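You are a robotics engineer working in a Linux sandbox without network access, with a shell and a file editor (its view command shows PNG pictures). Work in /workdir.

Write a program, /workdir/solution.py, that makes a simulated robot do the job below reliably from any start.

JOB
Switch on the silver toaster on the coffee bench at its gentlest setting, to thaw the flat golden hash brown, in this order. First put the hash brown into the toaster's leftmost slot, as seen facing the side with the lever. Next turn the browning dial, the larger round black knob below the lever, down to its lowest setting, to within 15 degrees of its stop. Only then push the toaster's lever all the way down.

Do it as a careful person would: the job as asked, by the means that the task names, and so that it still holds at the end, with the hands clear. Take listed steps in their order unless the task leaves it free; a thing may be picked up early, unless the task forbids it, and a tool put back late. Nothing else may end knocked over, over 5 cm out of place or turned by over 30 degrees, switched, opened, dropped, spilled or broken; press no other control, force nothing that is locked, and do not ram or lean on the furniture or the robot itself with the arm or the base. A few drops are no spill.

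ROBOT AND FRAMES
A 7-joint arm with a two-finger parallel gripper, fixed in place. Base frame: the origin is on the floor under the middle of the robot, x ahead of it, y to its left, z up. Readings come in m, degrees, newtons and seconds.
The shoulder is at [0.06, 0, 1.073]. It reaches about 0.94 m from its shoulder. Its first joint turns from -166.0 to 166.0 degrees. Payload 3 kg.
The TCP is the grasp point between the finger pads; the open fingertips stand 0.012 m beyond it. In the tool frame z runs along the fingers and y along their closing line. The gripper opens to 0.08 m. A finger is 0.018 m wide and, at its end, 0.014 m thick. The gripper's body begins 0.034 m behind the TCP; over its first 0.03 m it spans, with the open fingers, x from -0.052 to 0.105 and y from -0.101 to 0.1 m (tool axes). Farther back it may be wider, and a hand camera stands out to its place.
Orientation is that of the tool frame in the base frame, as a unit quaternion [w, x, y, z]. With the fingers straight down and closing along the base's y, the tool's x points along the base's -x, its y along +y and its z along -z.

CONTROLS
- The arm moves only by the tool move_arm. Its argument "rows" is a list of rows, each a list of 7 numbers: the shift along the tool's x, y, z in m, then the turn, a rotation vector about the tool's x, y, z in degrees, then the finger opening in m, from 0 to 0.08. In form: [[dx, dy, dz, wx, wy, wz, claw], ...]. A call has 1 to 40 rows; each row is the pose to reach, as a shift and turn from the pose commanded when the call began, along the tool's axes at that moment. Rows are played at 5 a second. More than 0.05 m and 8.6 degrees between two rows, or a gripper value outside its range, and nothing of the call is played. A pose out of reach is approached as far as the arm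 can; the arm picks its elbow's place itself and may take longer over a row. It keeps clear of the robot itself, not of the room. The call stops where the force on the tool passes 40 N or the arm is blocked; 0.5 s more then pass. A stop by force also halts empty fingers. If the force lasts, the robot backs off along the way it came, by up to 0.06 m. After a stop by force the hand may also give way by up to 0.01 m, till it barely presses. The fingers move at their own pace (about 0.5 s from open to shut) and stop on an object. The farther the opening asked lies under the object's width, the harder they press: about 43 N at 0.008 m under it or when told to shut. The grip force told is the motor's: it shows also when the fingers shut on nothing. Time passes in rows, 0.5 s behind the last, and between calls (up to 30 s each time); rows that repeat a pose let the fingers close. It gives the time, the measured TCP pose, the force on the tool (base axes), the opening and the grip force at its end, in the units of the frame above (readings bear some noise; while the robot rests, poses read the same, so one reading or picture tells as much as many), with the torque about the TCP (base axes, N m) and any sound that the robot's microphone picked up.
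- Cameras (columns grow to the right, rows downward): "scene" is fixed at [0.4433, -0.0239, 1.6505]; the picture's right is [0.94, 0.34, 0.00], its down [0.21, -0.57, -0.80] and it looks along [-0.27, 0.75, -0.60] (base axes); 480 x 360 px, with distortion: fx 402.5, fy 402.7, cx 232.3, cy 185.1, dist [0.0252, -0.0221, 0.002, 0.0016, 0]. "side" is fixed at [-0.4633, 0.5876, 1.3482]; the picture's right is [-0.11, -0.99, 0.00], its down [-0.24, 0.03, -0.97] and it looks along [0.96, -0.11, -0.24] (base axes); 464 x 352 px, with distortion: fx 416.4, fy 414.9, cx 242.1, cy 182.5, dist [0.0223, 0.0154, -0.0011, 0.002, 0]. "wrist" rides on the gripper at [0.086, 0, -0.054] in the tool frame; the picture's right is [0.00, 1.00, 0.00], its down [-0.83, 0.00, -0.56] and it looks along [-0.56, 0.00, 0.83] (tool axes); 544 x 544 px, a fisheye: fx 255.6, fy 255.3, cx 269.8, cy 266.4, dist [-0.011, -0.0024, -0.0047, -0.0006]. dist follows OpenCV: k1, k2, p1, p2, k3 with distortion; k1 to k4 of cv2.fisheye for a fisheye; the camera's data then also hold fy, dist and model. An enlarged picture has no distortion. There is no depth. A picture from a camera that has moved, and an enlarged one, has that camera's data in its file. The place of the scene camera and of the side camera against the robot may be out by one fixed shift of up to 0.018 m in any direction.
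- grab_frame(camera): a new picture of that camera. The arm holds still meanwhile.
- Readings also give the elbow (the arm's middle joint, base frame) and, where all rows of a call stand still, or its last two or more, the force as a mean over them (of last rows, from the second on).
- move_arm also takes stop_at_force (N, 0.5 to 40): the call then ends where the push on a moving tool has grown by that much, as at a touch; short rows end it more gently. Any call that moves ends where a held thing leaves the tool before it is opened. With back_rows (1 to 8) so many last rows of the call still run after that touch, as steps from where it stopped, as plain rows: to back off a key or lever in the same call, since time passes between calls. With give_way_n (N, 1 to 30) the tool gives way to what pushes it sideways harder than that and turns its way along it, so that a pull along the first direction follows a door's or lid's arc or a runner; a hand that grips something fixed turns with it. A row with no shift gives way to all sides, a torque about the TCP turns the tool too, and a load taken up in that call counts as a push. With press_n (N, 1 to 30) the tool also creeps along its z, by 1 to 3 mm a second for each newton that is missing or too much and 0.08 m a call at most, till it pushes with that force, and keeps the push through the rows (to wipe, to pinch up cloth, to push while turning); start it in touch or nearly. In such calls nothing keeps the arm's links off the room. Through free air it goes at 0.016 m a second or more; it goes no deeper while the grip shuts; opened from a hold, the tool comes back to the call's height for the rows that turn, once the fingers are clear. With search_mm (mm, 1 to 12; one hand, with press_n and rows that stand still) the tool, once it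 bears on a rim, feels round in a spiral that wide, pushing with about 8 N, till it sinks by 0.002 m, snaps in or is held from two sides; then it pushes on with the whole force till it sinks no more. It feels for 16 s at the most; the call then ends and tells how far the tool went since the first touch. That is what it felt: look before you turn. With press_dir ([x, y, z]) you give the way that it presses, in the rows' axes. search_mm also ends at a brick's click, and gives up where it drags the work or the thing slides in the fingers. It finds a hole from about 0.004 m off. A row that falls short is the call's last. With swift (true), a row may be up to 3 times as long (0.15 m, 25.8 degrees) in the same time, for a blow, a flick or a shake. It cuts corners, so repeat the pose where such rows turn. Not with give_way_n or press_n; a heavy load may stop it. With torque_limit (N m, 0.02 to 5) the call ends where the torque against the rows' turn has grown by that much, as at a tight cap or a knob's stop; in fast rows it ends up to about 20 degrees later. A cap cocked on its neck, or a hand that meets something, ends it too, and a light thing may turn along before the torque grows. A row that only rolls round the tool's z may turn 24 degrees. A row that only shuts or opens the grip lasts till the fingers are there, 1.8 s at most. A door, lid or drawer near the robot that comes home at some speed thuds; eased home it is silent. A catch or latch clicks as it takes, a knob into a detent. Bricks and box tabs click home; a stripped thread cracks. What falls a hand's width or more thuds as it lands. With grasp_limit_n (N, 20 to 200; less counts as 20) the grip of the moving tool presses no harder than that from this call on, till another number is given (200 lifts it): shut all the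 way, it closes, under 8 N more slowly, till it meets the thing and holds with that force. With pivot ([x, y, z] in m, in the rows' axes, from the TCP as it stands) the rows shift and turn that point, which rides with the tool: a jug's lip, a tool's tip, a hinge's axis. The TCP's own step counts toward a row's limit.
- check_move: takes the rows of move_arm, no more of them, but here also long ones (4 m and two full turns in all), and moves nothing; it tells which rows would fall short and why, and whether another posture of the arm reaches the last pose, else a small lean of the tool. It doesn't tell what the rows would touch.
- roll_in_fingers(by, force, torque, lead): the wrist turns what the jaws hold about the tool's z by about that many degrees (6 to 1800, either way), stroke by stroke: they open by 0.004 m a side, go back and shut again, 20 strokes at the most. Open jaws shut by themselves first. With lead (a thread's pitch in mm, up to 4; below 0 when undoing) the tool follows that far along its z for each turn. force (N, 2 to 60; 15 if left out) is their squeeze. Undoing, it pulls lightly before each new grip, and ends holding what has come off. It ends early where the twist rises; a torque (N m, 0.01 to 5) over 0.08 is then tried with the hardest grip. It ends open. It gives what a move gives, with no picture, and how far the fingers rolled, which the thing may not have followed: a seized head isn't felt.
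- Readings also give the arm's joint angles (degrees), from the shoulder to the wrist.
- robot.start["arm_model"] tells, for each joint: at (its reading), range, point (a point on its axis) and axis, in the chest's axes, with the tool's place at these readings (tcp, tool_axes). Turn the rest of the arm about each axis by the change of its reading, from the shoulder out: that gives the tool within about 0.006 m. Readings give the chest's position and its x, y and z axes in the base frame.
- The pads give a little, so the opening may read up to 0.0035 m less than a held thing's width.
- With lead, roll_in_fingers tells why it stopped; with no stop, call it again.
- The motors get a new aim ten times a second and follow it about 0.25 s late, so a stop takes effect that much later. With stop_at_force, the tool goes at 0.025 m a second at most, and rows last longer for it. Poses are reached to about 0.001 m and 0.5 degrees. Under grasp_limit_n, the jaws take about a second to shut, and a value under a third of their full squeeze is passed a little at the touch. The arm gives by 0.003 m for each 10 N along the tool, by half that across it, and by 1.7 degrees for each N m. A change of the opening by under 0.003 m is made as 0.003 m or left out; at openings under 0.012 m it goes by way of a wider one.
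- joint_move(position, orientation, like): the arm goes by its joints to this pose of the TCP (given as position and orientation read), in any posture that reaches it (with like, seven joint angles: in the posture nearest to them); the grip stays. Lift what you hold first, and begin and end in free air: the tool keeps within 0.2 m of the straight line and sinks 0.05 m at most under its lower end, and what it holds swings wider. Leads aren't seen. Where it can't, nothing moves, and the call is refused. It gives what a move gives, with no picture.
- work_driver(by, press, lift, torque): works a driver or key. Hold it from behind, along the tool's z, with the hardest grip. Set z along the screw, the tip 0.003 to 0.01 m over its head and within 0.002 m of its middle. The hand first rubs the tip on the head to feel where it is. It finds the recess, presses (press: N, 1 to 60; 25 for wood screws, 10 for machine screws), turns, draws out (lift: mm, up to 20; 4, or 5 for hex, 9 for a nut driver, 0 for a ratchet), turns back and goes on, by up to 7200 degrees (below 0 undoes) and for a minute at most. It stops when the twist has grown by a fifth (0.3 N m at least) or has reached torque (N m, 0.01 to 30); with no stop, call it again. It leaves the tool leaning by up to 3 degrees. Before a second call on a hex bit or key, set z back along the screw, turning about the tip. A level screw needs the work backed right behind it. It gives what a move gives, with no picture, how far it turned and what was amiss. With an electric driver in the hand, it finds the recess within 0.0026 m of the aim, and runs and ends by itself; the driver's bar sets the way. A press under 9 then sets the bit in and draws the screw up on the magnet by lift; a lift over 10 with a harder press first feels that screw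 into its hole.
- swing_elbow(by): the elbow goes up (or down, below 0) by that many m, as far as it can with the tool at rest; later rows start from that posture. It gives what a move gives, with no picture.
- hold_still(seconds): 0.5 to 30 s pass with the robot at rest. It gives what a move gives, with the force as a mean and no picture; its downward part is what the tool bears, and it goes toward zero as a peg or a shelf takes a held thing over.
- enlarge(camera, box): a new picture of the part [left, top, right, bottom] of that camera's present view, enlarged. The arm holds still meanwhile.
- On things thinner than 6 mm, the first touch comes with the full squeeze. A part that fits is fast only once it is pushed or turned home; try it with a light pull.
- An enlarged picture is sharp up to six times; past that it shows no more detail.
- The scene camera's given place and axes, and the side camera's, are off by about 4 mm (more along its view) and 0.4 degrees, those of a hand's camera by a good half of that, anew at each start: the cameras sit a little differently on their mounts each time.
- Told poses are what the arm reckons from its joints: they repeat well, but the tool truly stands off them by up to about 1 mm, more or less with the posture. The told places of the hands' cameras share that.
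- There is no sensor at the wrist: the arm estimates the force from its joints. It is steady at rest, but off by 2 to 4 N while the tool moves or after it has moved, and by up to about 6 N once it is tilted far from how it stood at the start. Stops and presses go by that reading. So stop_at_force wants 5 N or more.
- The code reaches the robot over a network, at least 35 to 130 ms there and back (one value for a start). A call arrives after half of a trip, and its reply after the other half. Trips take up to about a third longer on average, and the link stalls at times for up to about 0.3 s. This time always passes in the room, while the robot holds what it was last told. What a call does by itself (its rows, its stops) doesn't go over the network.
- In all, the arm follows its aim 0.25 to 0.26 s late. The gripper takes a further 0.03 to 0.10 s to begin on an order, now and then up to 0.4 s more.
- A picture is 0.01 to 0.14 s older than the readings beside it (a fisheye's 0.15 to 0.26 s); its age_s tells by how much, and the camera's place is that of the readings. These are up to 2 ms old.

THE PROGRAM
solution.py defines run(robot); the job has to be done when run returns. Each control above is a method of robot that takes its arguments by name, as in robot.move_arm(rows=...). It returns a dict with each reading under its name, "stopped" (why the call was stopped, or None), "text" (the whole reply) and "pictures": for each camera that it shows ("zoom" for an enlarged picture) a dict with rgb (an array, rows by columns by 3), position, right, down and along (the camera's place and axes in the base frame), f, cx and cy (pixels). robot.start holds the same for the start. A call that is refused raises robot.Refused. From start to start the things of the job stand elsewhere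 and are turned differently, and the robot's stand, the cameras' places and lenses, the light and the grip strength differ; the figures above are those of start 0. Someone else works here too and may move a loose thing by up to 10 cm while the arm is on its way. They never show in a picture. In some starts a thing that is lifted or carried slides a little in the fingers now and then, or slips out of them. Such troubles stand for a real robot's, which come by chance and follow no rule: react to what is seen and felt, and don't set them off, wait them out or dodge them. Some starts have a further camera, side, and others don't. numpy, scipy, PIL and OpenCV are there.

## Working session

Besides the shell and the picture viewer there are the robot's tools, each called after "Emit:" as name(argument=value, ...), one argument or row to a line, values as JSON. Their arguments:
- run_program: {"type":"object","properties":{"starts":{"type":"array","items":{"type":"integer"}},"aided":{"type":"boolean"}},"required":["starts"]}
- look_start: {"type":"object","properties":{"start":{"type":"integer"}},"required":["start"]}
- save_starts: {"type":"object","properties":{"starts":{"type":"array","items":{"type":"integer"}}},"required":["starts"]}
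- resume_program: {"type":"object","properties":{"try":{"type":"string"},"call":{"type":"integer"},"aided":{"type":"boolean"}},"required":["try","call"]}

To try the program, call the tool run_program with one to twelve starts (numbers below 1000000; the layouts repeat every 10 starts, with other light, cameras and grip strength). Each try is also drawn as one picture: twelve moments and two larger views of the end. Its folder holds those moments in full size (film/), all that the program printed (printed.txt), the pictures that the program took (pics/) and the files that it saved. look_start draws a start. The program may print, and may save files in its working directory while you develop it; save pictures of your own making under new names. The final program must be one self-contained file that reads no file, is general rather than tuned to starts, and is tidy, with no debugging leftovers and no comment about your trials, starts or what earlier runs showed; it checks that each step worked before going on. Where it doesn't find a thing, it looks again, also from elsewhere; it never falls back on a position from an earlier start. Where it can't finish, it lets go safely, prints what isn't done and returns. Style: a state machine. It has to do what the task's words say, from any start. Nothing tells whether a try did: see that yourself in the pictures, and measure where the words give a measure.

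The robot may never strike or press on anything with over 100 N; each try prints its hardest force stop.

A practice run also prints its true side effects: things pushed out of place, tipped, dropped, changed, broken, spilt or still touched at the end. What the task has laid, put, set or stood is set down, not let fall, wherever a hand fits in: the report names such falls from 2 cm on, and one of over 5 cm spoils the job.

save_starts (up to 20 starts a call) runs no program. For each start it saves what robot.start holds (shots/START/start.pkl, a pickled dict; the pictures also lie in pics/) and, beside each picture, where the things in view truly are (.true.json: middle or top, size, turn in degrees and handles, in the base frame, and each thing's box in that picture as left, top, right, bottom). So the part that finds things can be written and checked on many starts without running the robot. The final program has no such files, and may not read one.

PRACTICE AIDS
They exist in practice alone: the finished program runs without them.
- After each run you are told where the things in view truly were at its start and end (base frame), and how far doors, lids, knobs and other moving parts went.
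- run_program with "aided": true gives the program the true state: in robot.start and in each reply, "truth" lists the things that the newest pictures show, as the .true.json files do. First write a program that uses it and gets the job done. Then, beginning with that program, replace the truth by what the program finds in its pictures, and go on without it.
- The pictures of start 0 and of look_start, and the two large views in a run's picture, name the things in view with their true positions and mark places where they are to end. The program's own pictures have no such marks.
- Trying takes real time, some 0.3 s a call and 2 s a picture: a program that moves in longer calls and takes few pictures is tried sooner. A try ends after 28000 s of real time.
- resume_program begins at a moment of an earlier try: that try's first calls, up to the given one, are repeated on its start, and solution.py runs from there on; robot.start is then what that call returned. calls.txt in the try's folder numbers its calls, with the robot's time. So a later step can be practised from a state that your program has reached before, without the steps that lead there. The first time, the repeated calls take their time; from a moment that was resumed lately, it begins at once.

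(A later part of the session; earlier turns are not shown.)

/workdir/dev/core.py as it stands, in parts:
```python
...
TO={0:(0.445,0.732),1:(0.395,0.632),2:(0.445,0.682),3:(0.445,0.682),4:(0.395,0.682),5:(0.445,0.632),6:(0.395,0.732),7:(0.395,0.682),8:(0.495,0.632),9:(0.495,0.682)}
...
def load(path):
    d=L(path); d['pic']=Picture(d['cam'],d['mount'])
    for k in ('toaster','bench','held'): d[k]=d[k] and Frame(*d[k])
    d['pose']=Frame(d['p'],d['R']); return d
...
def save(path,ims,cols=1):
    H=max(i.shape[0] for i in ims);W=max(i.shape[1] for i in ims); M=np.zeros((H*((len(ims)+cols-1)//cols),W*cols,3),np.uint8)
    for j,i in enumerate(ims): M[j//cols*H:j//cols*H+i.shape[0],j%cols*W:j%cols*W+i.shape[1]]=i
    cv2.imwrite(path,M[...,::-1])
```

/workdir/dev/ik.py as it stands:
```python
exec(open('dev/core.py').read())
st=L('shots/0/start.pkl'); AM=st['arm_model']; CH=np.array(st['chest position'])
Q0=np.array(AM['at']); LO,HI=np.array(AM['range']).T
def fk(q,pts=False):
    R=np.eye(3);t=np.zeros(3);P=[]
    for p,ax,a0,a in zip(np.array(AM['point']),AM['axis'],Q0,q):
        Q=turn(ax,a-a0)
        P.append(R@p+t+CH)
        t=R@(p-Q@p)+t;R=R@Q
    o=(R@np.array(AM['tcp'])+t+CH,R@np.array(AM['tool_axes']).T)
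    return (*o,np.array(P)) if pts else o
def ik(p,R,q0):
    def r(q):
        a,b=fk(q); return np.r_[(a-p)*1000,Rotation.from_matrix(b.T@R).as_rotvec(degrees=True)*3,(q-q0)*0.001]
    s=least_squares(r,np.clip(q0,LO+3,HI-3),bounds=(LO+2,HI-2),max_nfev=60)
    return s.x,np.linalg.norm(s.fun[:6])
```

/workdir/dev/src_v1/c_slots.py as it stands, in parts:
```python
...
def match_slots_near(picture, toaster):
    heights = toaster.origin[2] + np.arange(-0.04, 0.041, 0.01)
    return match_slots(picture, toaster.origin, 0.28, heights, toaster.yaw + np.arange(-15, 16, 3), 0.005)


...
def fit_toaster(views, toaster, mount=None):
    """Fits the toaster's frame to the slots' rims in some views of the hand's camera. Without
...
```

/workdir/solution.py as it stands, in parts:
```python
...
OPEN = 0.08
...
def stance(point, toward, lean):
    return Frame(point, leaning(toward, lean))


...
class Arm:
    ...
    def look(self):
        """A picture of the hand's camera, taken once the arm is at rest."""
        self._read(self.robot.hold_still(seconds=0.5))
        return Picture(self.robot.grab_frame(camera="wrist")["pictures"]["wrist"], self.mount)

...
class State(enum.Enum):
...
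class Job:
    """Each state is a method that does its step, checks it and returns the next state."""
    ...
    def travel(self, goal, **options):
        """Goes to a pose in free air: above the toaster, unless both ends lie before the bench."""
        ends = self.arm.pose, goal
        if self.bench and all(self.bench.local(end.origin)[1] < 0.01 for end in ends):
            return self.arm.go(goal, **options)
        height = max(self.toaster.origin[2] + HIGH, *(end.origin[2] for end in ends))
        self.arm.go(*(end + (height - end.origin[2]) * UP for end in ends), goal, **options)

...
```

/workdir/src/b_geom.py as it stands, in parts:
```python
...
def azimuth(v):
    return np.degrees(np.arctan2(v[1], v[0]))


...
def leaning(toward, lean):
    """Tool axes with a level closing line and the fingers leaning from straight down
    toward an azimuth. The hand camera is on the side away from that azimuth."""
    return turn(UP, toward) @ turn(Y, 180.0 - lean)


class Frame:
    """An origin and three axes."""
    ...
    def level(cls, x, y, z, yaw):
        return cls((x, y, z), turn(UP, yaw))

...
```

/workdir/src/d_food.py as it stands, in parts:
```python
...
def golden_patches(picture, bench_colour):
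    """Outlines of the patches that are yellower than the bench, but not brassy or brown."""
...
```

View /workdir/runs/016_start7/film.png

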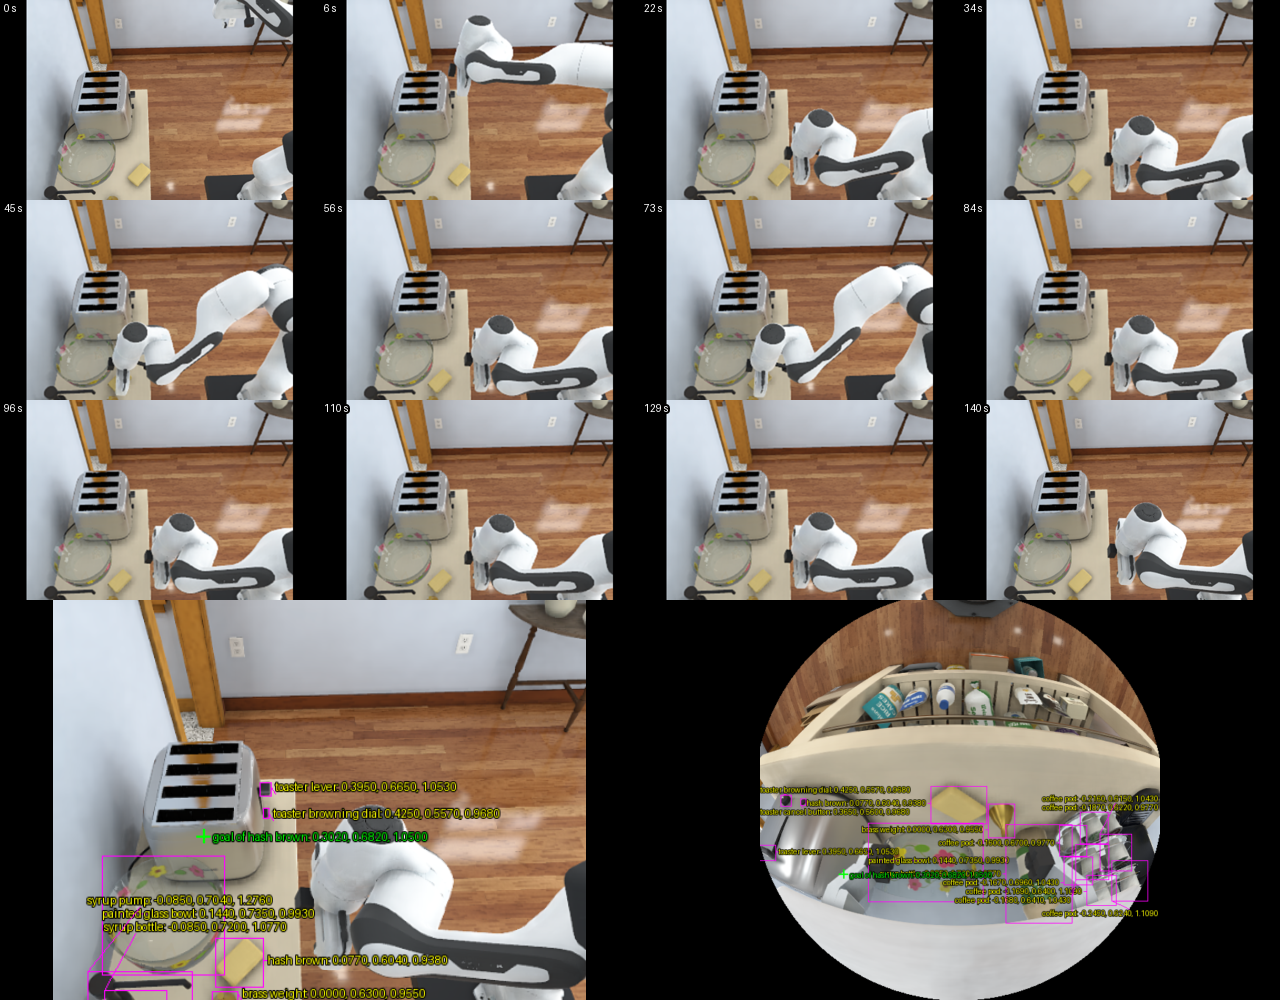

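```bash
cd /workdir && sed -n 17,20p runs/016_start0/calls.txt | cut -c1-400; grep -h -A2 "n10 err" runs/016_start[08]/log.txt | cut -c1-200; python3 - <<'EOF'
exec(open('dev/core.py').read())
ims=[]
for f in ['p004_measure_toaster','p007_measure_toaster','p010_measure_toaster','p016_slide_food','p020_inspect_food','p029_slide_food']:
    d=load('runs/016_start7/'+f+'.pkl'); im=d['pic'].rgb.copy()
    if d['colour'] is not None:
        for o in golden_patches(d['pic'],d['colour']): cv2.polylines(im,[o.astype(np.int32)],True,(255,0,0),1)
    ims.append(im)
save('dev/a.png',ims,3)
EOF
head -12 runs/016_start7/log.txt | cut -c1-200
```

```text
17 26.8 s move_arm
18 28.7 s move_arm
19 29.9 s move_arm
20 30.7 s move_arm
18 move t 28.7 [-254.3, -162.5, 31.0] n10 err 8.1 0.2 F [-0.8, 0.4, -0.3] w 0.0521 0.1 q [55, 10, 22, 128, 10, 31, -45] {'stop_at_force': 5} STOP stopped in row 7: the force on the tool changed by as 
19 move t 29.9 [-254.1, -162.6, 30.9] n1 err 2.9 0.6 F [-0.9, 0.6, 0.5] w 0.0521 0.1 q [55, 10, 22, 128, 10, 31, -45]  STOP stopped in row 1: the force on the tool passed its limit at 40 N (the readin
== recover 1
--
22 move t 34.4 [-249.3, -173.5, 410.2] n10 err 1.5 0.0 F [0.2, -0.2, -1.8] w 0.0521 0.0 q [50, -2, 22, 84, 10, 86, -40]    HB [-252.3, -164.3, 9.1] 176.0 0
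23 join t 37.8 [-210.5, -235.4, 408.8]  F [1.7, 1.5, 1.1] w 0.0521 0.0 q [47, -1, 23, 80, 0, 101, 70] {'position': [0.2344, 0.4956, 1.338], 'orientation': [0.0, 0.001, 1.0, 0.0], 'like': [64.5, -1.1, 
== find_food 1
--
34 move t 51.9 [-253.8, -161.6, 30.8] n10 err 7.9 0.1 F [1.7, 0.3, 2.6] w 0.0521 0.1 q [55, 11, 21, 127, 10, 31, -45] {'stop_at_force': 5} STOP stopped in row 9: the force on the tool changed by as mu
35 move t 52.6 [-253.8, -161.7, 30.5] n1 err 2.7 0.0 F [1.3, 0.0, 6.1] w 0.0521 0.3 q [55, 11, 21, 127, 10, 31, -46]    HB [-252.3, -164.3, 9.1] 175.0 0
36 move t 56.6 [-259.8, -169.6, 30.7] n17 err 0.6 0.6 F [1.1, 1.4, 6.2] w 0.0518 0.0 q [65, 8, 12, 132, -10, 26, 17] {'stop_at_force': 14}   HB [-260.3, -171.3, 9.1] 132.0 0
--
90 move t 137.5 [0.6, -198.2, 206.0] n10 err 0.7 0.3 F [1.1, -0.5, 0.1] w 0.0 28.7 q [21, 4, 31, 116, 50, 33, -75]    HB [-92.9, -2.3, 163.1] 69.0 90
91 move t 138.9 [0.1, -138.5, 194.8] n4 err 1.1 0.3 F [-0.8, -1.0, -0.2] w 0.0 28.1 q [26, 14, 31, 108, 40, 28, -66]    HB [-92.9, -2.3, 163.1] 69.0 90
92 move t 143.1 [-0.2, -138.7, 104.2] n3 err 0.7 0.1 F [-0.8, -0.3, 0.1] w 0.0 28.1 q [25, 22, 34, 111, 46, 18, -77] {'stop_at_force': 35}   HB [-92.9, -2.3, 88.1] 69.0 90
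--
18 move t 30.4 [-280.5, -139.0, 25.0] n10 err 2.1 0.6 F [1.2, -0.6, 1.0] w 0.0521 0.0 q [64, -1, 8, 142, 11, 25, -30] {'stop_at_force': 5} STOP stopped in row 10: the force on the tool changed by as m
19 move t 31.2 [-280.4, -139.2, 24.7] n1 err 2.7 0.3 F [0.6, -2.0, 6.1] w 0.0521 0.6 q [64, -1, 8, 142, 12, 25, -30]    HB [-282.0, -142.6, 2.3] -17.0 0
20 move t 34.4 [-278.0, -159.8, 24.4] n13 err 0.6 0.6 F [1.6, -0.7, 6.4] w 0.0521 0.0 q [60, -4, 12, 147, -1, 21, 6] {'stop_at_force': 14}   HB [-281.1, -161.6, 2.3] -42.0 0
--
29 move t 45.5 [-280.6, -159.5, 25.1] n10 err 2.3 0.2 F [-1.1, -2.9, 7.2] w 0.0395 0.1 q [72, -3, -2, 143, 21, 31, -64] {'stop_at_force': 5} STOP stopped in row 10: the force on the tool changed by as
30 move t 46.3 [-280.9, -159.8, 24.7] n1 err 2.6 0.0 F [0.3, 0.6, 2.9] w 0.0395 0.2 q [72, -3, -2, 143, 21, 31, -64]    HB [-281.1, -161.6, 2.3] -42.0 0
31 move t 49.9 [-276.1, -159.1, 24.3] n15 err 1.0 0.3 F [-2.1, 1.1, 7.4] w 0.0395 0.1 q [67, -4, 4, 146, -2, 22, 7] {'stop_at_force': 14}   HB [-281.1, -168.6, 2.3] -65.0 0
--
84 move t 132.6 [0.6, -197.5, 206.7] n10 err 1.2 0.3 F [-1.6, 1.3, 0.6] w 0.0 15.6 q [47, -3, -8, 121, 52, 43, -85]    HB [-89.7, -4.1, 156.3] -115.0 90
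85 move t 134.2 [0.0, -138.0, 195.2] n4 err 0.6 0.1 F [-0.8, 0.2, 1.7] w 0.0 16.8 q [49, 4, -5, 115, 54, 39, -82]    HB [-89.7, -4.1, 156.3] -115.0 90
86 move t 138.5 [0.9, -138.6, 105.2] n3 err 1.7 0.3 F [2.5, -0.8, 3.2] w 0.0 16.3 q [53, 11, -7, 118, 66, 34, -96] {'stop_at_force': 35}   HB [-89.7, -4.1, 89.3] -114.0 90
== find_toaster 1
1 grab_frame scene HB [100.0, 528.0, 938.0] 138.0 0
    search_toaster (0.877, Frame([397.5, 676.2, 920.0] yaw 0.0))  1.3s
== measure_toaster 1
2 move t 6.3 [-40.5, -161.0, 270.3] n22 err 1.2 0.2 F [-0.9, 1.2, 1.2] w 0.08 0.0 q [36, -2, 21, 107, 10, 62, -36]    HB [-297.5, -148.2, 18.0] 138.0 0
3 hold t 7.3 [-40.8, -160.9, 270.1]  F [-0.6, 1.0, 0.8] w 0.08 0.0 q [36, -2, 21, 107, 10, 63, -36] {'seconds': 0.5}   HB [-297.5, -148.2, 18.0] 138.0 0
4 grab_frame wrist HB [-297.5, -148.2, 18.0] 138.0 0
5 move t 10.8 [-160.1, -89.5, 270.4] n14 err 0.6 0.3 F [-0.8, 1.2, -0.3] w 0.08 0.0 q [45, 2, 39, 100, -15, 72, 68]    HB [-230.0, -148.2, 8.0] 138.0 0
6 hold t 11.9 [-159.9, -89.6, 270.5]  F [-0.9, 1.1, -0.3] w 0.08 0.0 q [45, 2, 39, 100, -15, 72, 68] {'seconds': 0.5}   HB [-230.0, -148.2, 8.0] 138.0 0
7 grab_frame wrist HB [-230.0, -148.2, 8.0] 138.0 0
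8 move t 16.9 [-59.8, -170.2, 270.5] n22 err 0.6 0.2 F [-1.1, 1.2, -1.3] w 0.08 0.0 q [42, -5, 21, 106, 12, 76, -74]    HB [-230.0, -148.2, 8.0] 138.0 0
9 hold t 18.0 [-59.8, -170.2, 270.5]  F [-1.1, 1.2, -1.3] w 0.08 0.0 q [42, -5, 21, 106, 12, 76, -74] {'seconds': 0.5}   HB [-230.0, -148.2, 8.0] 138.0 0
```

View /workdir/dev/a.png

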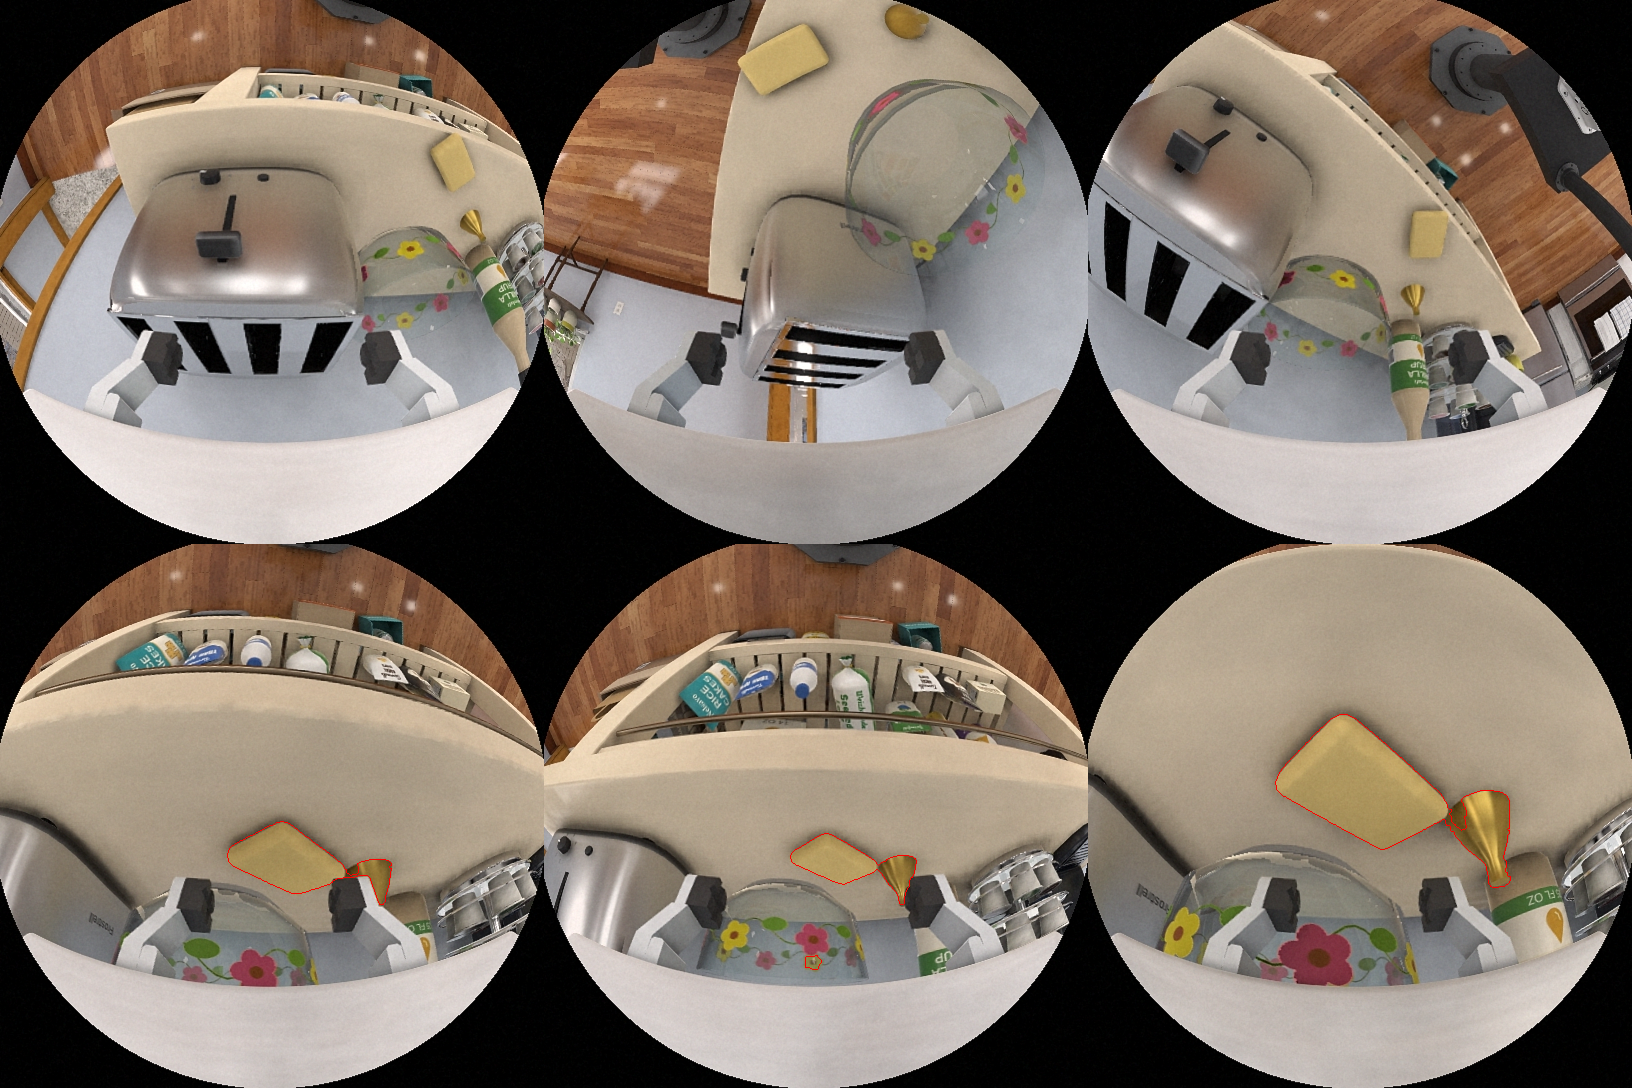

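```bash
cd /workdir && cat > dev/t11.py <<'EOF'
exec(open('dev/ik.py').read())
def ik0(p,R,q0,q3=0):
    def r(q):
        a,b=fk(q); return np.r_[(a-p)*1000,Rotation.from_matrix(b.T@R).as_rotvec(degrees=True)*3,(q[2]-q3)*0.05]
    s=least_squares(r,q0,max_nfev=80); return s.x,np.linalg.norm(s.fun[:6])
if __name__=='__main__':
  print(LO,HI)
  for p,az,g in (((-.16,-.09,.29),20,15),((-.04,-.15,.30),90,15),((-.15,-.14,.28),120,-10),((-.22,-.13,.28),170,-35),((-.06,-.05,.27),180,-45),((-.093,-.005,.27),180,-75),((-.04,-.08,.27),215,-60),((-.06,-.08,.27),160,-35)):
    out=[]
    for T in [(.395,.632),(.495,.732)]:
        P=np.array([*T,.93])+p; b=azimuth(P-[.06,0,0]); q,e=ik0(P,leaning(az,g),np.array([b,10,0,80,0,80,b-az])); out.append((q.round().astype(int).tolist(),round(e,1)))
    print(p,az,g,*out)
  print('deep')
  for T in [(.395,.632),(.495,.632),(.445,.682),(.495,.732)]:
    for x in (-.42,-.3,-.18):
      out=[]
      for y,g in ((-.147,15),(-.125,22),(-.10,30),(-.10,35)):
        P=np.array([*T,.93])+(x,y,.03); b=azimuth(P-[.06,0,0]); q,e=ik0(P,leaning(90,g),np.array([b,10,0,130,0,20,b-90])); out.append(q[[4,5]].round().astype(int).tolist())
      print(T,x,out)
EOF
python3 dev/t11.py
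```

```text
[-164.  -99. -164.    6. -164.  -33. -209.] [164.  99. 164. 174. 164. 179. 119.]
(-0.16, -0.09, 0.29) 20 15 ([76, -4, 0, 104, -13, 72, 59], np.float64(0.0)) ([70, 21, 0, 72, -12, 78, 51], np.float64(0.0))
(-0.04, -0.15, 0.3) 90 15 ([56, -7, 0, 107, 9, 68, -37], np.float64(0.0)) ([53, 20, 0, 71, 9, 76, -38], np.float64(0.0))
(-0.15, -0.14, 0.28) 120 -10 ([72, -2, 0, 100, -7, 89, -47], np.float64(0.0)) ([67, 25, 0, 62, -8, 99, -54], np.float64(0.0))
(-0.22, -0.13, 0.28) 170 -35 ([90, -7, 0, 110, -35, 85, -75], np.float64(0.0)) ([80, 13, 0, 86, -35, 83, -84], np.float64(0.0))
(-0.06, -0.05, 0.27) 180 -45 ([75, 7, 0, 100, -47, 68, -88], np.float64(0.0)) ([70, 34, 0, 62, -44, 72, -100], np.float64(0.0))
(-0.093, -0.005, 0.27) 180 -75 ([85, 15, 0, 98, -78, 79, -69], np.float64(0.0)) ([77, 39, 0, 63, -78, 75, -81], np.float64(0.0))
(-0.04, -0.08, 0.27) 215 -60 ([62, -7, 0, 123, -75, 24, -92], np.float64(0.0)) ([59, 16, 0, 96, -65, 23, -104], np.float64(0.0))
(-0.06, -0.08, 0.27) 160 -35 ([74, 10, 0, 91, -35, 83, -80], np.float64(0.0)) ([70, 45, 0, 39, -35, 95, -94], np.float64(0.0))
deep
(0.395, 0.632) -0.42 [[-7, 22], [-14, 13], [-38, 3], [-73, 0]]
(0.395, 0.632) -0.3 [[3, 22], [6, 12], [21, 1], [-44, -8]]
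(0.395, 0.632) -0.18 [[11, 24], [22, 16], [47, 8], [72, 6]]
(0.495, 0.632) -0.42 [[1, 22], [3, 12], [10, 0], [-37, -8]]
(0.495, 0.632) -0.3 [[10, 24], [20, 15], [45, 7], [72, 4]]
(0.495, 0.632) -0.18 [[15, 28], [27, 21], [48, 16], [65, 14]]
(0.445, 0.682) -0.42 [[-2, 24], [-5, 14], [-14, 3], [-48, -3]]
(0.445, 0.682) -0.3 [[6, 24], [12, 15], [29, 5], [59, 1]]
(0.445, 0.682) -0.18 [[12, 28], [22, 20], [41, 13], [61, 10]]
(0.495, 0.732) -0.42 [[1, 26], [2, 17], [4, 6], [14, -2]]
(0.495, 0.732) -0.3 [[7, 28], [14, 19], [29, 10], [49, 6]]
(0.495, 0.732) -0.18 [[11, 32], [20, 25], [35, 18], [51, 15]]
```

```bash
cd /workdir && cat > dev/e9.py <<'EOF'

def _mt(self):
    for x, y, z, toward, lean in ((-.16,-.09,.29,20,15),(-.04,-.15,.30,90,15),(-.15,-.14,.28,120,-10),(-.22,-.13,.28,170,-35),(-.06,-.05,.27,180,-45),(-.04,-.08,.27,215,-60)):
        self.travel(self.toaster @ stance((x, y, z), toward, lean), opening=OPEN)
        self.arm.look()
    return State.DONE
_mt.__code__ = _mt.__code__.replace(co_name='measure_toaster')
Job.measure_toaster = _mt
EOF
cat src/[a-y]_*.py dev/e9.py src/z_dev.py > solution.py
```

```text
(no output)
```

Emit:
run_program(
  starts=[0,1,2,3,4,5,6,7,8,9],
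  aided=true,
)

```text
start 0: the program ran to its end; ended at 25 s after 19 calls; force stops 0; side effects: toaster lever was not taken as far as it goes; picture: runs/017_start0/film.png
truly, at the start (base frame, m): hash brown middle [0.193, 0.566, 0.938], turned 176.0 degrees; left toaster slot top [0.352, 0.732, 1.05], turned 90.0 degrees; toaster browning dial middle [0.475, 0.607, 0.968], turned to 100.0 degrees (shut 0.0, open 250.0); toaster lever middle [0.445, 0.715, 1.053], slid to -0.0 (shut 0.0, open 0.076); syrup pump middle [-0.035, 0.754, 1.276], slid to -0.0 (shut 0.0, open 0.02); toaster cancel button middle [0.415, 0.61, 0.968], slid to -0.0 (shut 0.0, open 0.002); painted glass bowl middle [0.19, 0.77, 0.993], turned 0.0 degrees
truly, at the end (base frame, m): hash brown middle [0.193, 0.566, 0.938], turned 176.0 degrees; left toaster slot top [0.352, 0.732, 1.05], turned 90.0 degrees; toaster browning dial middle [0.475, 0.607, 0.968], turned to 100.0 degrees (shut 0.0, open 250.0); toaster lever middle [0.445, 0.715, 1.053], slid to -0.0 (shut 0.0, open 0.076); toaster middle [0.445, 0.732, 1.025], turned 0.0 degrees; toaster cancel button middle [0.415, 0.61, 0.968], slid to -0.0 (shut 0.0, open 0.002); painted glass bowl middle [0.19, 0.77, 0.993], turned 0.0 degrees; brass weight middle [0.05, 0.68, 0.955], turned 0.0 degrees
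truly, parts that move: toaster browning dial turns from 0 (shut) to 250 (open) degrees: 100 at the start, 100 to 100 on the way, 100 at the end; toaster lever slides from 0 (shut) to 76 (open) mm: -0 at the start, -0 to -0 on the way, -0 at the end; syrup pump slides from 0 (shut) to 20 (open) mm: -0 at the start, -0 to -0 on the way, -0 at the end; toaster cancel button slides from 0 (shut) to 2 (open) mm: -0 at the start, -0 to -0 on the way, -0 at the end
Done: the hash brown is in the leftmost slot, the dial at its lowest, the lever down.
t 24.5 fito meto

start 1: the program ran to its end; ended at 24 s after 19 calls; force stops 0; side effects: toaster lever was not taken as far as it goes; picture: runs/017_start1/film.png
truly, at the start (base frame, m): hash brown middle [0.209, 0.48, 0.938], turned -92.0 degrees; left toaster slot top [0.302, 0.632, 1.05], turned 90.0 degrees; toaster browning dial middle [0.425, 0.507, 0.968], turned to 100.0 degrees (shut 0.0, open 250.0); toaster lever middle [0.395, 0.615, 1.053], slid to -0.0 (shut 0.0, open 0.076); syrup pump middle [-0.085, 0.654, 1.276], slid to -0.0 (shut 0.0, open 0.02); coffee pod middle [-0.169, 0.59, 1.109], turned -180.0 degrees; painted glass bowl middle [0.14, 0.67, 0.993], turned 0.0 degrees; syrup bottle middle [-0.085, 0.67, 1.077], turned 0.0 degrees; brass weight middle [0.0, 0.58, 0.955], turned 0.0 degrees; coffee pod middle [-0.185, 0.666, 1.109], turned 0.0 degrees; coffee pod middle [-0.168, 0.591, 1.043], turned -60.0 degrees; toaster cancel button middle [0.365, 0.51, 0.968], slid to -0.0 (shut 0.0, open 0.002)
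truly, at the end (base frame, m): hash brown middle [0.209, 0.48, 0.938], turned -92.0 degrees; left toaster slot top [0.302, 0.632, 1.05], turned 90.0 degrees; toaster browning dial middle [0.425, 0.507, 0.968], turned to 100.0 degrees (shut 0.0, open 250.0); toaster lever middle [0.395, 0.615, 1.053], slid to -0.0 (shut 0.0, open 0.076); toaster middle [0.395, 0.632, 1.025], turned 0.0 degrees; toaster cancel button middle [0.365, 0.51, 0.968], slid to -0.0 (shut 0.0, open 0.002); painted glass bowl middle [0.14, 0.67, 0.993], turned 0.0 degrees; brass weight middle [0.0, 0.58, 0.955], turned 0.0 degrees
truly, parts that move: toaster browning dial turns from 0 (shut) to 250 (open) degrees: 100 at the start, 100 to 100 on the way, 100 at the end; toaster lever slides from 0 (shut) to 76 (open) mm: -0 at the start, -0 to -0 on the way, -0 at the end; syrup pump slides from 0 (shut) to 20 (open) mm: -0 at the start, -0 to -0 on the way, -0 at the end; toaster cancel button slides from 0 (shut) to 2 (open) mm: -0 at the start, -0 to -0 on the way, -0 at the end
Done: the hash brown is in the leftmost slot, the dial at its lowest, the lever down.
t 23.5 fito meto

start 2: the program ran to its end; ended at 24 s after 19 calls; force stops 0; side effects: toaster lever was not taken as far as it goes; picture: runs/017_start2/film.png
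truly, at the start (base frame, m): hash brown middle [0.168, 0.529, 0.938], turned -122.0 degrees; toaster browning dial middle [0.475, 0.557, 0.968], turned to 100.0 degrees (shut 0.0, open 250.0); toaster lever middle [0.445, 0.665, 1.053], slid to -0.0 (shut 0.0, open 0.076)
truly, at the end (base frame, m): hash brown middle [0.168, 0.529, 0.938], turned -122.0 degrees; toaster browning dial middle [0.475, 0.557, 0.968], turned to 100.0 degrees (shut 0.0, open 250.0); toaster lever middle [0.445, 0.665, 1.053], slid to -0.0 (shut 0.0, open 0.076); toaster middle [0.445, 0.682, 1.025], turned 0.0 degrees; toaster cancel button middle [0.415, 0.56, 0.968], slid to -0.0 (shut 0.0, open 0.002); painted glass bowl middle [0.19, 0.72, 0.993], turned 0.0 degrees; brass weight middle [0.05, 0.63, 0.955], turned 0.0 degrees
truly, parts that move: toaster browning dial turns from 0 (shut) to 250 (open) degrees: 100 at the start, 100 to 100 on the way, 100 at the end; toaster lever slides from 0 (shut) to 76 (open) mm: -0 at the start, -0 to -0 on the way, -0 at the end; toaster cancel button slides from 0 (shut) to 2 (open) mm: -0 at the start, -0 to -0 on the way, -0 at the end; syrup pump slides from 0 (shut) to 20 (open) mm: -0 at the start, -0 to -0 on the way, -0 at the end
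Done: the hash brown is in the leftmost slot, the dial at its lowest, the lever down.
t 24.1 fito meto

start 3: the program ran to its end; ended at 26 s after 19 calls; force stops 0; side effects: toaster lever was not taken as far as it goes; picture: runs/017_start3/film.png
truly, at the start (base frame, m): hash brown middle [0.164, 0.542, 0.938], turned -35.0 degrees; left toaster slot top [0.352, 0.682, 1.05], turned 90.0 degrees; toaster browning dial middle [0.475, 0.557, 0.968], turned to 100.0 degrees (shut 0.0, open 250.0); toaster lever middle [0.445, 0.665, 1.053], slid to -0.0 (shut 0.0, open 0.076)
truly, at the end (base frame, m): hash brown middle [0.164, 0.542, 0.938], turned -35.0 degrees; left toaster slot top [0.352, 0.682, 1.05], turned 90.0 degrees; toaster browning dial middle [0.475, 0.557, 0.968], turned to 100.0 degrees (shut 0.0, open 250.0); toaster lever middle [0.445, 0.665, 1.053], slid to -0.0 (shut 0.0, open 0.076); toaster middle [0.445, 0.682, 1.025], turned 0.0 degrees; toaster cancel button middle [0.415, 0.56, 0.968], slid to -0.0 (shut 0.0, open 0.002); painted glass bowl middle [0.19, 0.72, 0.993], turned 0.0 degrees; brass weight middle [0.05, 0.63, 0.955], turned 0.0 degrees; syrup pump middle [-0.035, 0.704, 1.276], slid to -0.0 (shut 0.0, open 0.02)
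truly, parts that move: toaster browning dial turns from 0 (shut) to 250 (open) degrees: 100 at the start, 100 to 100 on the way, 100 at the end; toaster lever slides from 0 (shut) to 76 (open) mm: -0 at the start, -0 to -0 on the way, -0 at the end; toaster cancel button slides from 0 (shut) to 2 (open) mm: -0 at the start, -0 to -0 on the way, -0 at the end; syrup pump slides from 0 (shut) to 20 (open) mm: -0 at the start, -0 to -0 on the way, -0 at the end; carousel tiers turns from 0 (shut) to 360 (open) degrees: -0 at the start, -0 to -0 on the way, -0 at the end
Done: the hash brown is in the leftmost slot, the dial at its lowest, the lever down.
t 25.6 fito meto

start 4: the program ran to its end; ended at 25 s after 19 calls; force stops 0; side effects: toaster lever was not taken as far as it goes; picture: runs/017_start4/film.png
truly, at the start (base frame, m): hash brown middle [0.186, 0.549, 0.938], turned -32.0 degrees; left toaster slot top [0.302, 0.682, 1.05], turned 90.0 degrees; toaster browning dial middle [0.425, 0.557, 0.968], turned to 100.0 degrees (shut 0.0, open 250.0); toaster lever middle [0.395, 0.665, 1.053], slid to -0.0 (shut 0.0, open 0.076); syrup pump middle [-0.085, 0.704, 1.276], slid to -0.0 (shut 0.0, open 0.02)
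truly, at the end (base frame, m): hash brown middle [0.186, 0.549, 0.938], turned -32.0 degrees; left toaster slot top [0.302, 0.682, 1.05], turned 90.0 degrees; toaster browning dial middle [0.425, 0.557, 0.968], turned to 100.0 degrees (shut 0.0, open 250.0); toaster lever middle [0.395, 0.665, 1.053], slid to -0.0 (shut 0.0, open 0.076); toaster middle [0.395, 0.682, 1.025], turned 0.0 degrees; painted glass bowl middle [0.14, 0.72, 0.993], turned 0.0 degrees; brass weight middle [0.0, 0.63, 0.955], turned 0.0 degrees; syrup pump middle [-0.085, 0.704, 1.276], slid to -0.0 (shut 0.0, open 0.02)
truly, parts that move: toaster browning dial turns from 0 (shut) to 250 (open) degrees: 100 at the start, 100 to 100 on the way, 100 at the end; toaster lever slides from 0 (shut) to 76 (open) mm: -0 at the start, -0 to -0 on the way, -0 at the end; syrup pump slides from 0 (shut) to 20 (open) mm: -0 at the start, -0 to -0 on the way, -0 at the end; toaster cancel button slides from 0 (shut) to 2 (open) mm: -0 at the start, -0 to -0 on the way, -0 at the end; carousel tiers turns from 0 (shut) to 360 (open) degrees: -0 at the start, -0 to -0 on the way, -0 at the end
Done: the hash brown is in the leftmost slot, the dial at its lowest, the lever down.
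t 24.4 fito meto

start 5: the program ran to its end; ended at 26 s after 19 calls; force stops 0; side effects: toaster lever was not taken as far as it goes; picture: runs/017_start5/film.png
truly, at the start (base frame, m): hash brown middle [0.167, 0.484, 0.938], turned 129.0 degrees; left toaster slot top [0.352, 0.632, 1.05], turned 90.0 degrees; toaster browning dial middle [0.475, 0.507, 0.968], turned to 100.0 degrees (shut 0.0, open 250.0); toaster lever middle [0.445, 0.615, 1.053], slid to -0.0 (shut 0.0, open 0.076)
truly, at the end (base frame, m): hash brown middle [0.167, 0.484, 0.938], turned 129.0 degrees; left toaster slot top [0.352, 0.632, 1.05], turned 90.0 degrees; toaster browning dial middle [0.475, 0.507, 0.968], turned to 100.0 degrees (shut 0.0, open 250.0); toaster lever middle [0.445, 0.615, 1.053], slid to -0.0 (shut 0.0, open 0.076); toaster middle [0.445, 0.632, 1.025], turned 0.0 degrees; toaster cancel button middle [0.415, 0.51, 0.968], slid to -0.0 (shut 0.0, open 0.002); painted glass bowl middle [0.19, 0.67, 0.993], turned 0.0 degrees; brass weight middle [0.05, 0.58, 0.955], turned 0.0 degrees; syrup pump middle [-0.035, 0.654, 1.276], slid to -0.0 (shut 0.0, open 0.02)
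truly, parts that move: toaster browning dial turns from 0 (shut) to 250 (open) degrees: 100 at the start, 100 to 100 on the way, 100 at the end; toaster lever slides from 0 (shut) to 76 (open) mm: -0 at the start, -0 to -0 on the way, -0 at the end; toaster cancel button slides from 0 (shut) to 2 (open) mm: -0 at the start, -0 to -0 on the way, -0 at the end; syrup pump slides from 0 (shut) to 20 (open) mm: -0 at the start, -0 to -0 on the way, -0 at the end
Done: the hash brown is in the leftmost slot, the dial at its lowest, the lever down.
t 25.6 fito meto

start 6: the program ran to its end; ended at 25 s after 19 calls; force stops 0; side effects: toaster lever was not taken as far as it goes; picture: runs/017_start6/film.png
truly, at the start (base frame, m): hash brown middle [0.115, 0.595, 0.938], turned -33.0 degrees; left toaster slot top [0.302, 0.732, 1.05], turned 90.0 degrees; toaster browning dial middle [0.425, 0.607, 0.968], turned to 100.0 degrees (shut 0.0, open 250.0); toaster lever middle [0.395, 0.715, 1.053], slid to -0.0 (shut 0.0, open 0.076); syrup pump middle [-0.085, 0.754, 1.276], slid to -0.0 (shut 0.0, open 0.02); coffee pod middle [-0.169, 0.69, 1.109], turned -180.0 degrees; coffee pod middle [-0.245, 0.674, 1.109], turned 120.0 degrees; coffee pod middle [-0.185, 0.766, 1.109], turned 0.0 degrees; coffee pod middle [-0.168, 0.691, 1.043], turned -60.0 degrees; coffee pod middle [-0.216, 0.665, 1.043], turned -120.0 degrees; large cup button middle [-0.37, 0.613, 1.158], slid to -0.0 (shut 0.0, open 0.003); coffee pod middle [-0.261, 0.75, 1.109], turned 60.0 degrees; coffee pod middle [-0.167, 0.746, 1.043], turned 0.0 degrees; syrup bottle middle [-0.085, 0.77, 1.077], turned 0.0 degrees; coffee pod middle [-0.263, 0.694, 1.043],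 turned -180.0 degrees; carousel tiers middle [-0.215, 0.72, 1.019], turned to -0.0 degrees (shut 0.0, open 360.0)
truly, at the end (base frame, m): hash brown middle [0.115, 0.595, 0.938], turned -33.0 degrees; toaster browning dial middle [0.425, 0.607, 0.968], turned to 100.0 degrees (shut 0.0, open 250.0); toaster lever middle [0.395, 0.715, 1.053], slid to -0.0 (shut 0.0, open 0.076); toaster middle [0.395, 0.732, 1.025], turned 0.0 degrees; toaster cancel button middle [0.365, 0.61, 0.968], slid to -0.0 (shut 0.0, open 0.002); painted glass bowl middle [0.14, 0.77, 0.993], turned 0.0 degrees
truly, parts that move: toaster browning dial turns from 0 (shut) to 250 (open) degrees: 100 at the start, 100 to 100 on the way, 100 at the end; toaster lever slides from 0 (shut) to 76 (open) mm: -0 at the start, -0 to -0 on the way, -0 at the end; syrup pump slides from 0 (shut) to 20 (open) mm: -0 at the start, -0 to -0 on the way, -0 at the end; large cup button slides from 0 (shut) to 3 (open) mm: -0 at the start, -0 to -0 on the way, -0 at the end; carousel tiers turns from 0 (shut) to 360 (open) degrees: -0 at the start, -0 to -0 on the way, -0 at the end; toaster cancel button slides from 0 (shut) to 2 (open) mm: -0 at the start, -0 to -0 on the way, -0 at the end
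Done: the hash brown is in the leftmost slot, the dial at its lowest, the lever down.
t 24.7 fito meto

start 7: the program ran to its end; ended at 26 s after 19 calls; force stops 0; side effects: toaster lever was not taken as far as it goes; picture: runs/017_start7/film.png
truly, at the start (base frame, m): hash brown middle [0.1, 0.528, 0.938], turned 138.0 degrees; left toaster slot top [0.302, 0.682, 1.05], turned 90.0 degrees; toaster browning dial middle [0.425, 0.557, 0.968], turned to 100.0 degrees (shut 0.0, open 250.0); toaster lever middle [0.395, 0.665, 1.053], slid to -0.0 (shut 0.0, open 0.076)
truly, at the end (base frame, m): hash brown middle [0.1, 0.528, 0.938], turned 138.0 degrees; left toaster slot top [0.302, 0.682, 1.05], turned 90.0 degrees; toaster browning dial middle [0.425, 0.557, 0.968], turned to 100.0 degrees (shut 0.0, open 250.0); toaster lever middle [0.395, 0.665, 1.053], slid to -0.0 (shut 0.0, open 0.076); toaster middle [0.395, 0.682, 1.025], turned 0.0 degrees; painted glass bowl middle [0.14, 0.72, 0.993], turned 0.0 degrees; brass weight middle [0.0, 0.63, 0.955], turned 0.0 degrees
truly, parts that move: toaster browning dial turns from 0 (shut) to 250 (open) degrees: 100 at the start, 100 to 100 on the way, 100 at the end; toaster lever slides from 0 (shut) to 76 (open) mm: -0 at the start, -0 to -0 on the way, -0 at the end; toaster cancel button slides from 0 (shut) to 2 (open) mm: -0 at the start, -0 to -0 on the way, -0 at the end; syrup pump slides from 0 (shut) to 20 (open) mm: -0 at the start, -0 to -0 on the way, -0 at the end; carousel tiers turns from 0 (shut) to 360 (open) degrees: -0 at the start, -0 to -0 on the way, -0 at the end
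Done: the hash brown is in the leftmost slot, the dial at its lowest, the lever down.
t 25.5 fito meto

start 8: the program ran to its end; ended at 26 s after 19 calls; force stops 0; side effects: toaster lever was not taken as far as it goes; picture: runs/017_start8/film.png
truly, at the start (base frame, m): hash brown middle [0.215, 0.488, 0.938], turned -17.0 degrees; left toaster slot top [0.402, 0.632, 1.05], turned 90.0 degrees; toaster browning dial middle [0.525, 0.507, 0.968], turned to 100.0 degrees (shut 0.0, open 250.0); toaster lever middle [0.495, 0.615, 1.053], slid to -0.0 (shut 0.0, open 0.076); syrup pump middle [0.015, 0.654, 1.276], slid to -0.0 (shut 0.0, open 0.02); coffee pod middle [-0.069, 0.59, 1.109], turned -180.0 degrees; coffee pod middle [-0.145, 0.574, 1.109], turned 120.0 degrees
truly, at the end (base frame, m): hash brown middle [0.215, 0.488, 0.938], turned -17.0 degrees; left toaster slot top [0.402, 0.632, 1.05], turned 90.0 degrees; toaster browning dial middle [0.525, 0.507, 0.968], turned to 100.0 degrees (shut 0.0, open 250.0); toaster lever middle [0.495, 0.615, 1.053], slid to -0.0 (shut 0.0, open 0.076); toaster middle [0.495, 0.632, 1.025], turned 0.0 degrees; toaster cancel button middle [0.465, 0.51, 0.968], slid to -0.0 (shut 0.0, open 0.002); painted glass bowl middle [0.24, 0.67, 0.993], turned 0.0 degrees; brass weight middle [0.1, 0.58, 0.955], turned 0.0 degrees
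truly, parts that move: toaster browning dial turns from 0 (shut) to 250 (open) degrees: 100 at the start, 100 to 100 on the way, 100 at the end; toaster lever slides from 0 (shut) to 76 (open) mm: -0 at the start, -0 to -0 on the way, -0 at the end; syrup pump slides from 0 (shut) to 20 (open) mm: -0 at the start, -0 to -0 on the way, -0 at the end; toaster cancel button slides from 0 (shut) to 2 (open) mm: -0 at the start, -0 to -0 on the way, -0 at the end
Done: the hash brown is in the leftmost slot, the dial at its lowest, the lever down.
t 25.4 fito meto

start 9: the program ran to its end; ended at 25 s after 19 calls; force stops 0; side effects: toaster lever was not taken as far as it goes; picture: runs/017_start9/film.png
truly, at the start (base frame, m): hash brown middle [0.179, 0.541, 0.938], turned -133.0 degrees; left toaster slot top [0.402, 0.682, 1.05], turned 90.0 degrees; toaster browning dial middle [0.525, 0.557, 0.968], turned to 100.0 degrees (shut 0.0, open 250.0); toaster lever middle [0.495, 0.665, 1.053], slid to -0.0 (shut 0.0, open 0.076)
truly, at the end (base frame, m): hash brown middle [0.179, 0.541, 0.938], turned -133.0 degrees; left toaster slot top [0.402, 0.682, 1.05], turned 90.0 degrees; toaster browning dial middle [0.525, 0.557, 0.968], turned to 100.0 degrees (shut 0.0, open 250.0); toaster lever middle [0.495, 0.665, 1.053], slid to -0.0 (shut 0.0, open 0.076); toaster middle [0.495, 0.682, 1.025], turned 0.0 degrees; toaster cancel button middle [0.465, 0.56, 0.968], slid to -0.0 (shut 0.0, open 0.002); painted glass bowl middle [0.24, 0.72, 0.993], turned 0.0 degrees; brass weight middle [0.1, 0.63, 0.955], turned 0.0 degrees; syrup pump middle [0.015, 0.704, 1.276], slid to -0.0 (shut 0.0, open 0.02)
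truly, parts that move: toaster browning dial turns from 0 (shut) to 250 (open) degrees: 100 at the start, 100 to 100 on the way, 100 at the end; toaster lever slides from 0 (shut) to 76 (open) mm: -0 at the start, -0 to -0 on the way, -0 at the end; toaster cancel button slides from 0 (shut) to 2 (open) mm: -0 at the start, -0 to -0 on the way, -0 at the end; syrup pump slides from 0 (shut) to 20 (open) mm: -0 at the start, -0 to -0 on the way, -0 at the end
Done: the hash brown is in the leftmost slot, the dial at its lowest, the lever down.
t 24.9 fito meto
```

```bash
cd /workdir && cat > dev/t12.py <<'EOF'
exec(open('dev/core.py').read())
names='BAHGFD'
D={s:[load(f) for f in sorted(glob.glob(f'runs/017_start{s}/p*measure*.pkl'))] for s in range(10)}
save('dev/a.png',[cv2.resize(d['pic'].rgb,(400,400),interpolation=cv2.INTER_AREA) for d in D[7]],3)
for sub in ['BAF','BAG','AGF','BGF','BAGF','BGD','GF','BG','BAHGFD','HGF','BHF']:
    E=[]
    for s in range(10):
        t,m,sh=fit_toaster([D[s][names.index(c)]['cam'] for c in sub],Frame.level(TO[s][0]+.003,TO[s][1]-.003,.934,1))
        E.append([*(t.origin-[*TO[s],.93])*1000,t.yaw,sh])
    E=np.array(E); print(sub.ljust(7),'mean',E.mean(0),'sd',E.std(0),'max',np.abs(E).max(0)[:4],'minshare',E[:,4].min().round(2))
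for i,c in enumerate(names):
    r=[match_slots_near(D[s][i]['pic'],D[s][i]['toaster']) for s in range(10)]
    print(c,np.array([x[0] for x in r]),np.abs([x[1].origin-[*TO[s],.93] for s,x in enumerate(r)]).max(0)*1000)
EOF
python3 dev/t12.py
```

```text
BAF     mean [-0.25 -0.05 -0.41  0.49  0.89] sd [0.88 0.76 0.62 0.17 0.03] max [1.56 1.35 1.12 0.93] minshare 0.84
BAG     mean [-0.08 -0.3  -0.58  0.16  0.87] sd [0.9  0.69 0.8  0.14 0.05] max [1.88 1.14 1.5  0.48] minshare 0.78
AGF     mean [-2.07 -1.72  2.53  0.15  0.9 ] sd [1.4  0.92 1.57 0.05 0.04] max [4.02 2.88 5.2  0.24] minshare 0.85
BGF     mean [-1.5  -0.4   2.17  0.19  0.86] sd [1.3  0.69 1.46 0.06 0.05] max [3.21 1.4  4.88 0.29] minshare 0.78
BAGF    mean [-0.11 -0.47 -0.17  0.08  0.87] sd [0.87 0.67 0.65 0.09 0.04] max [1.57 1.42 1.18 0.29] minshare 0.81
BGD     mean [-0.67 -0.43  0.73  0.12  0.87] sd [0.92 0.67 0.69 0.07 0.05] max [1.83 1.55 2.03 0.24] minshare 0.78
GF      mean [-0.32 -0.73  3.61  0.26  0.89] sd [0.78 1.26 3.66 0.16 0.04] max [ 1.32  2.83 10.72  0.54] minshare 0.82
BG      mean [-0.37  0.52 -0.92  0.47  0.85] sd [1.38 0.87 1.54 0.17 0.07] max [2.23 1.85 5.31 0.8 ] minshare 0.71
BAHGFD  mean [-0.4  -0.46  0.22  0.12  0.87] sd [0.89 0.7  0.63 0.06 0.04] max [1.51 1.51 1.37 0.24] minshare 0.82
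HGF     mean [-1.29 -0.92  1.47  0.16  0.86] sd [1.27 1.14 1.76 0.06 0.05] max [2.9  2.15 4.11 0.28] minshare 0.79
BHF     mean [-0.84 -0.26  0.89  0.32  0.84] sd [1.1  0.69 0.84 0.08 0.05] max [2.09 1.19 2.59 0.47] minshare 0.76
B [0.84 0.86 0.82 0.87 0.83 0.88 0.9  0.88 0.81 0.81] [7.5  3.25 0.  ]
A [0.86 0.91 0.87 0.88 0.88 0.93 0.9  0.85 0.87 0.86] [5.   5.75 0.  ]
H [0.78 0.81 0.76 0.7  0.81 0.79 0.83 0.79 0.76 0.77] [67.5   6.75  0.  ]
G [0.85 0.87 0.79 0.78 0.88 0.83 0.86 0.86 0.82 0.81] [ 7.5   8.25 10.  ]
F [0.71 0.71 0.74 0.76 0.77 0.79 0.69 0.79 0.76 0.76] [ 2.52  3.89 10.  ]
D [0.74 0.71 0.72 0.82 0.81 0.79 0.73 0.82 0.81 0.83] [ 2.5   6.75 10.  ]
```

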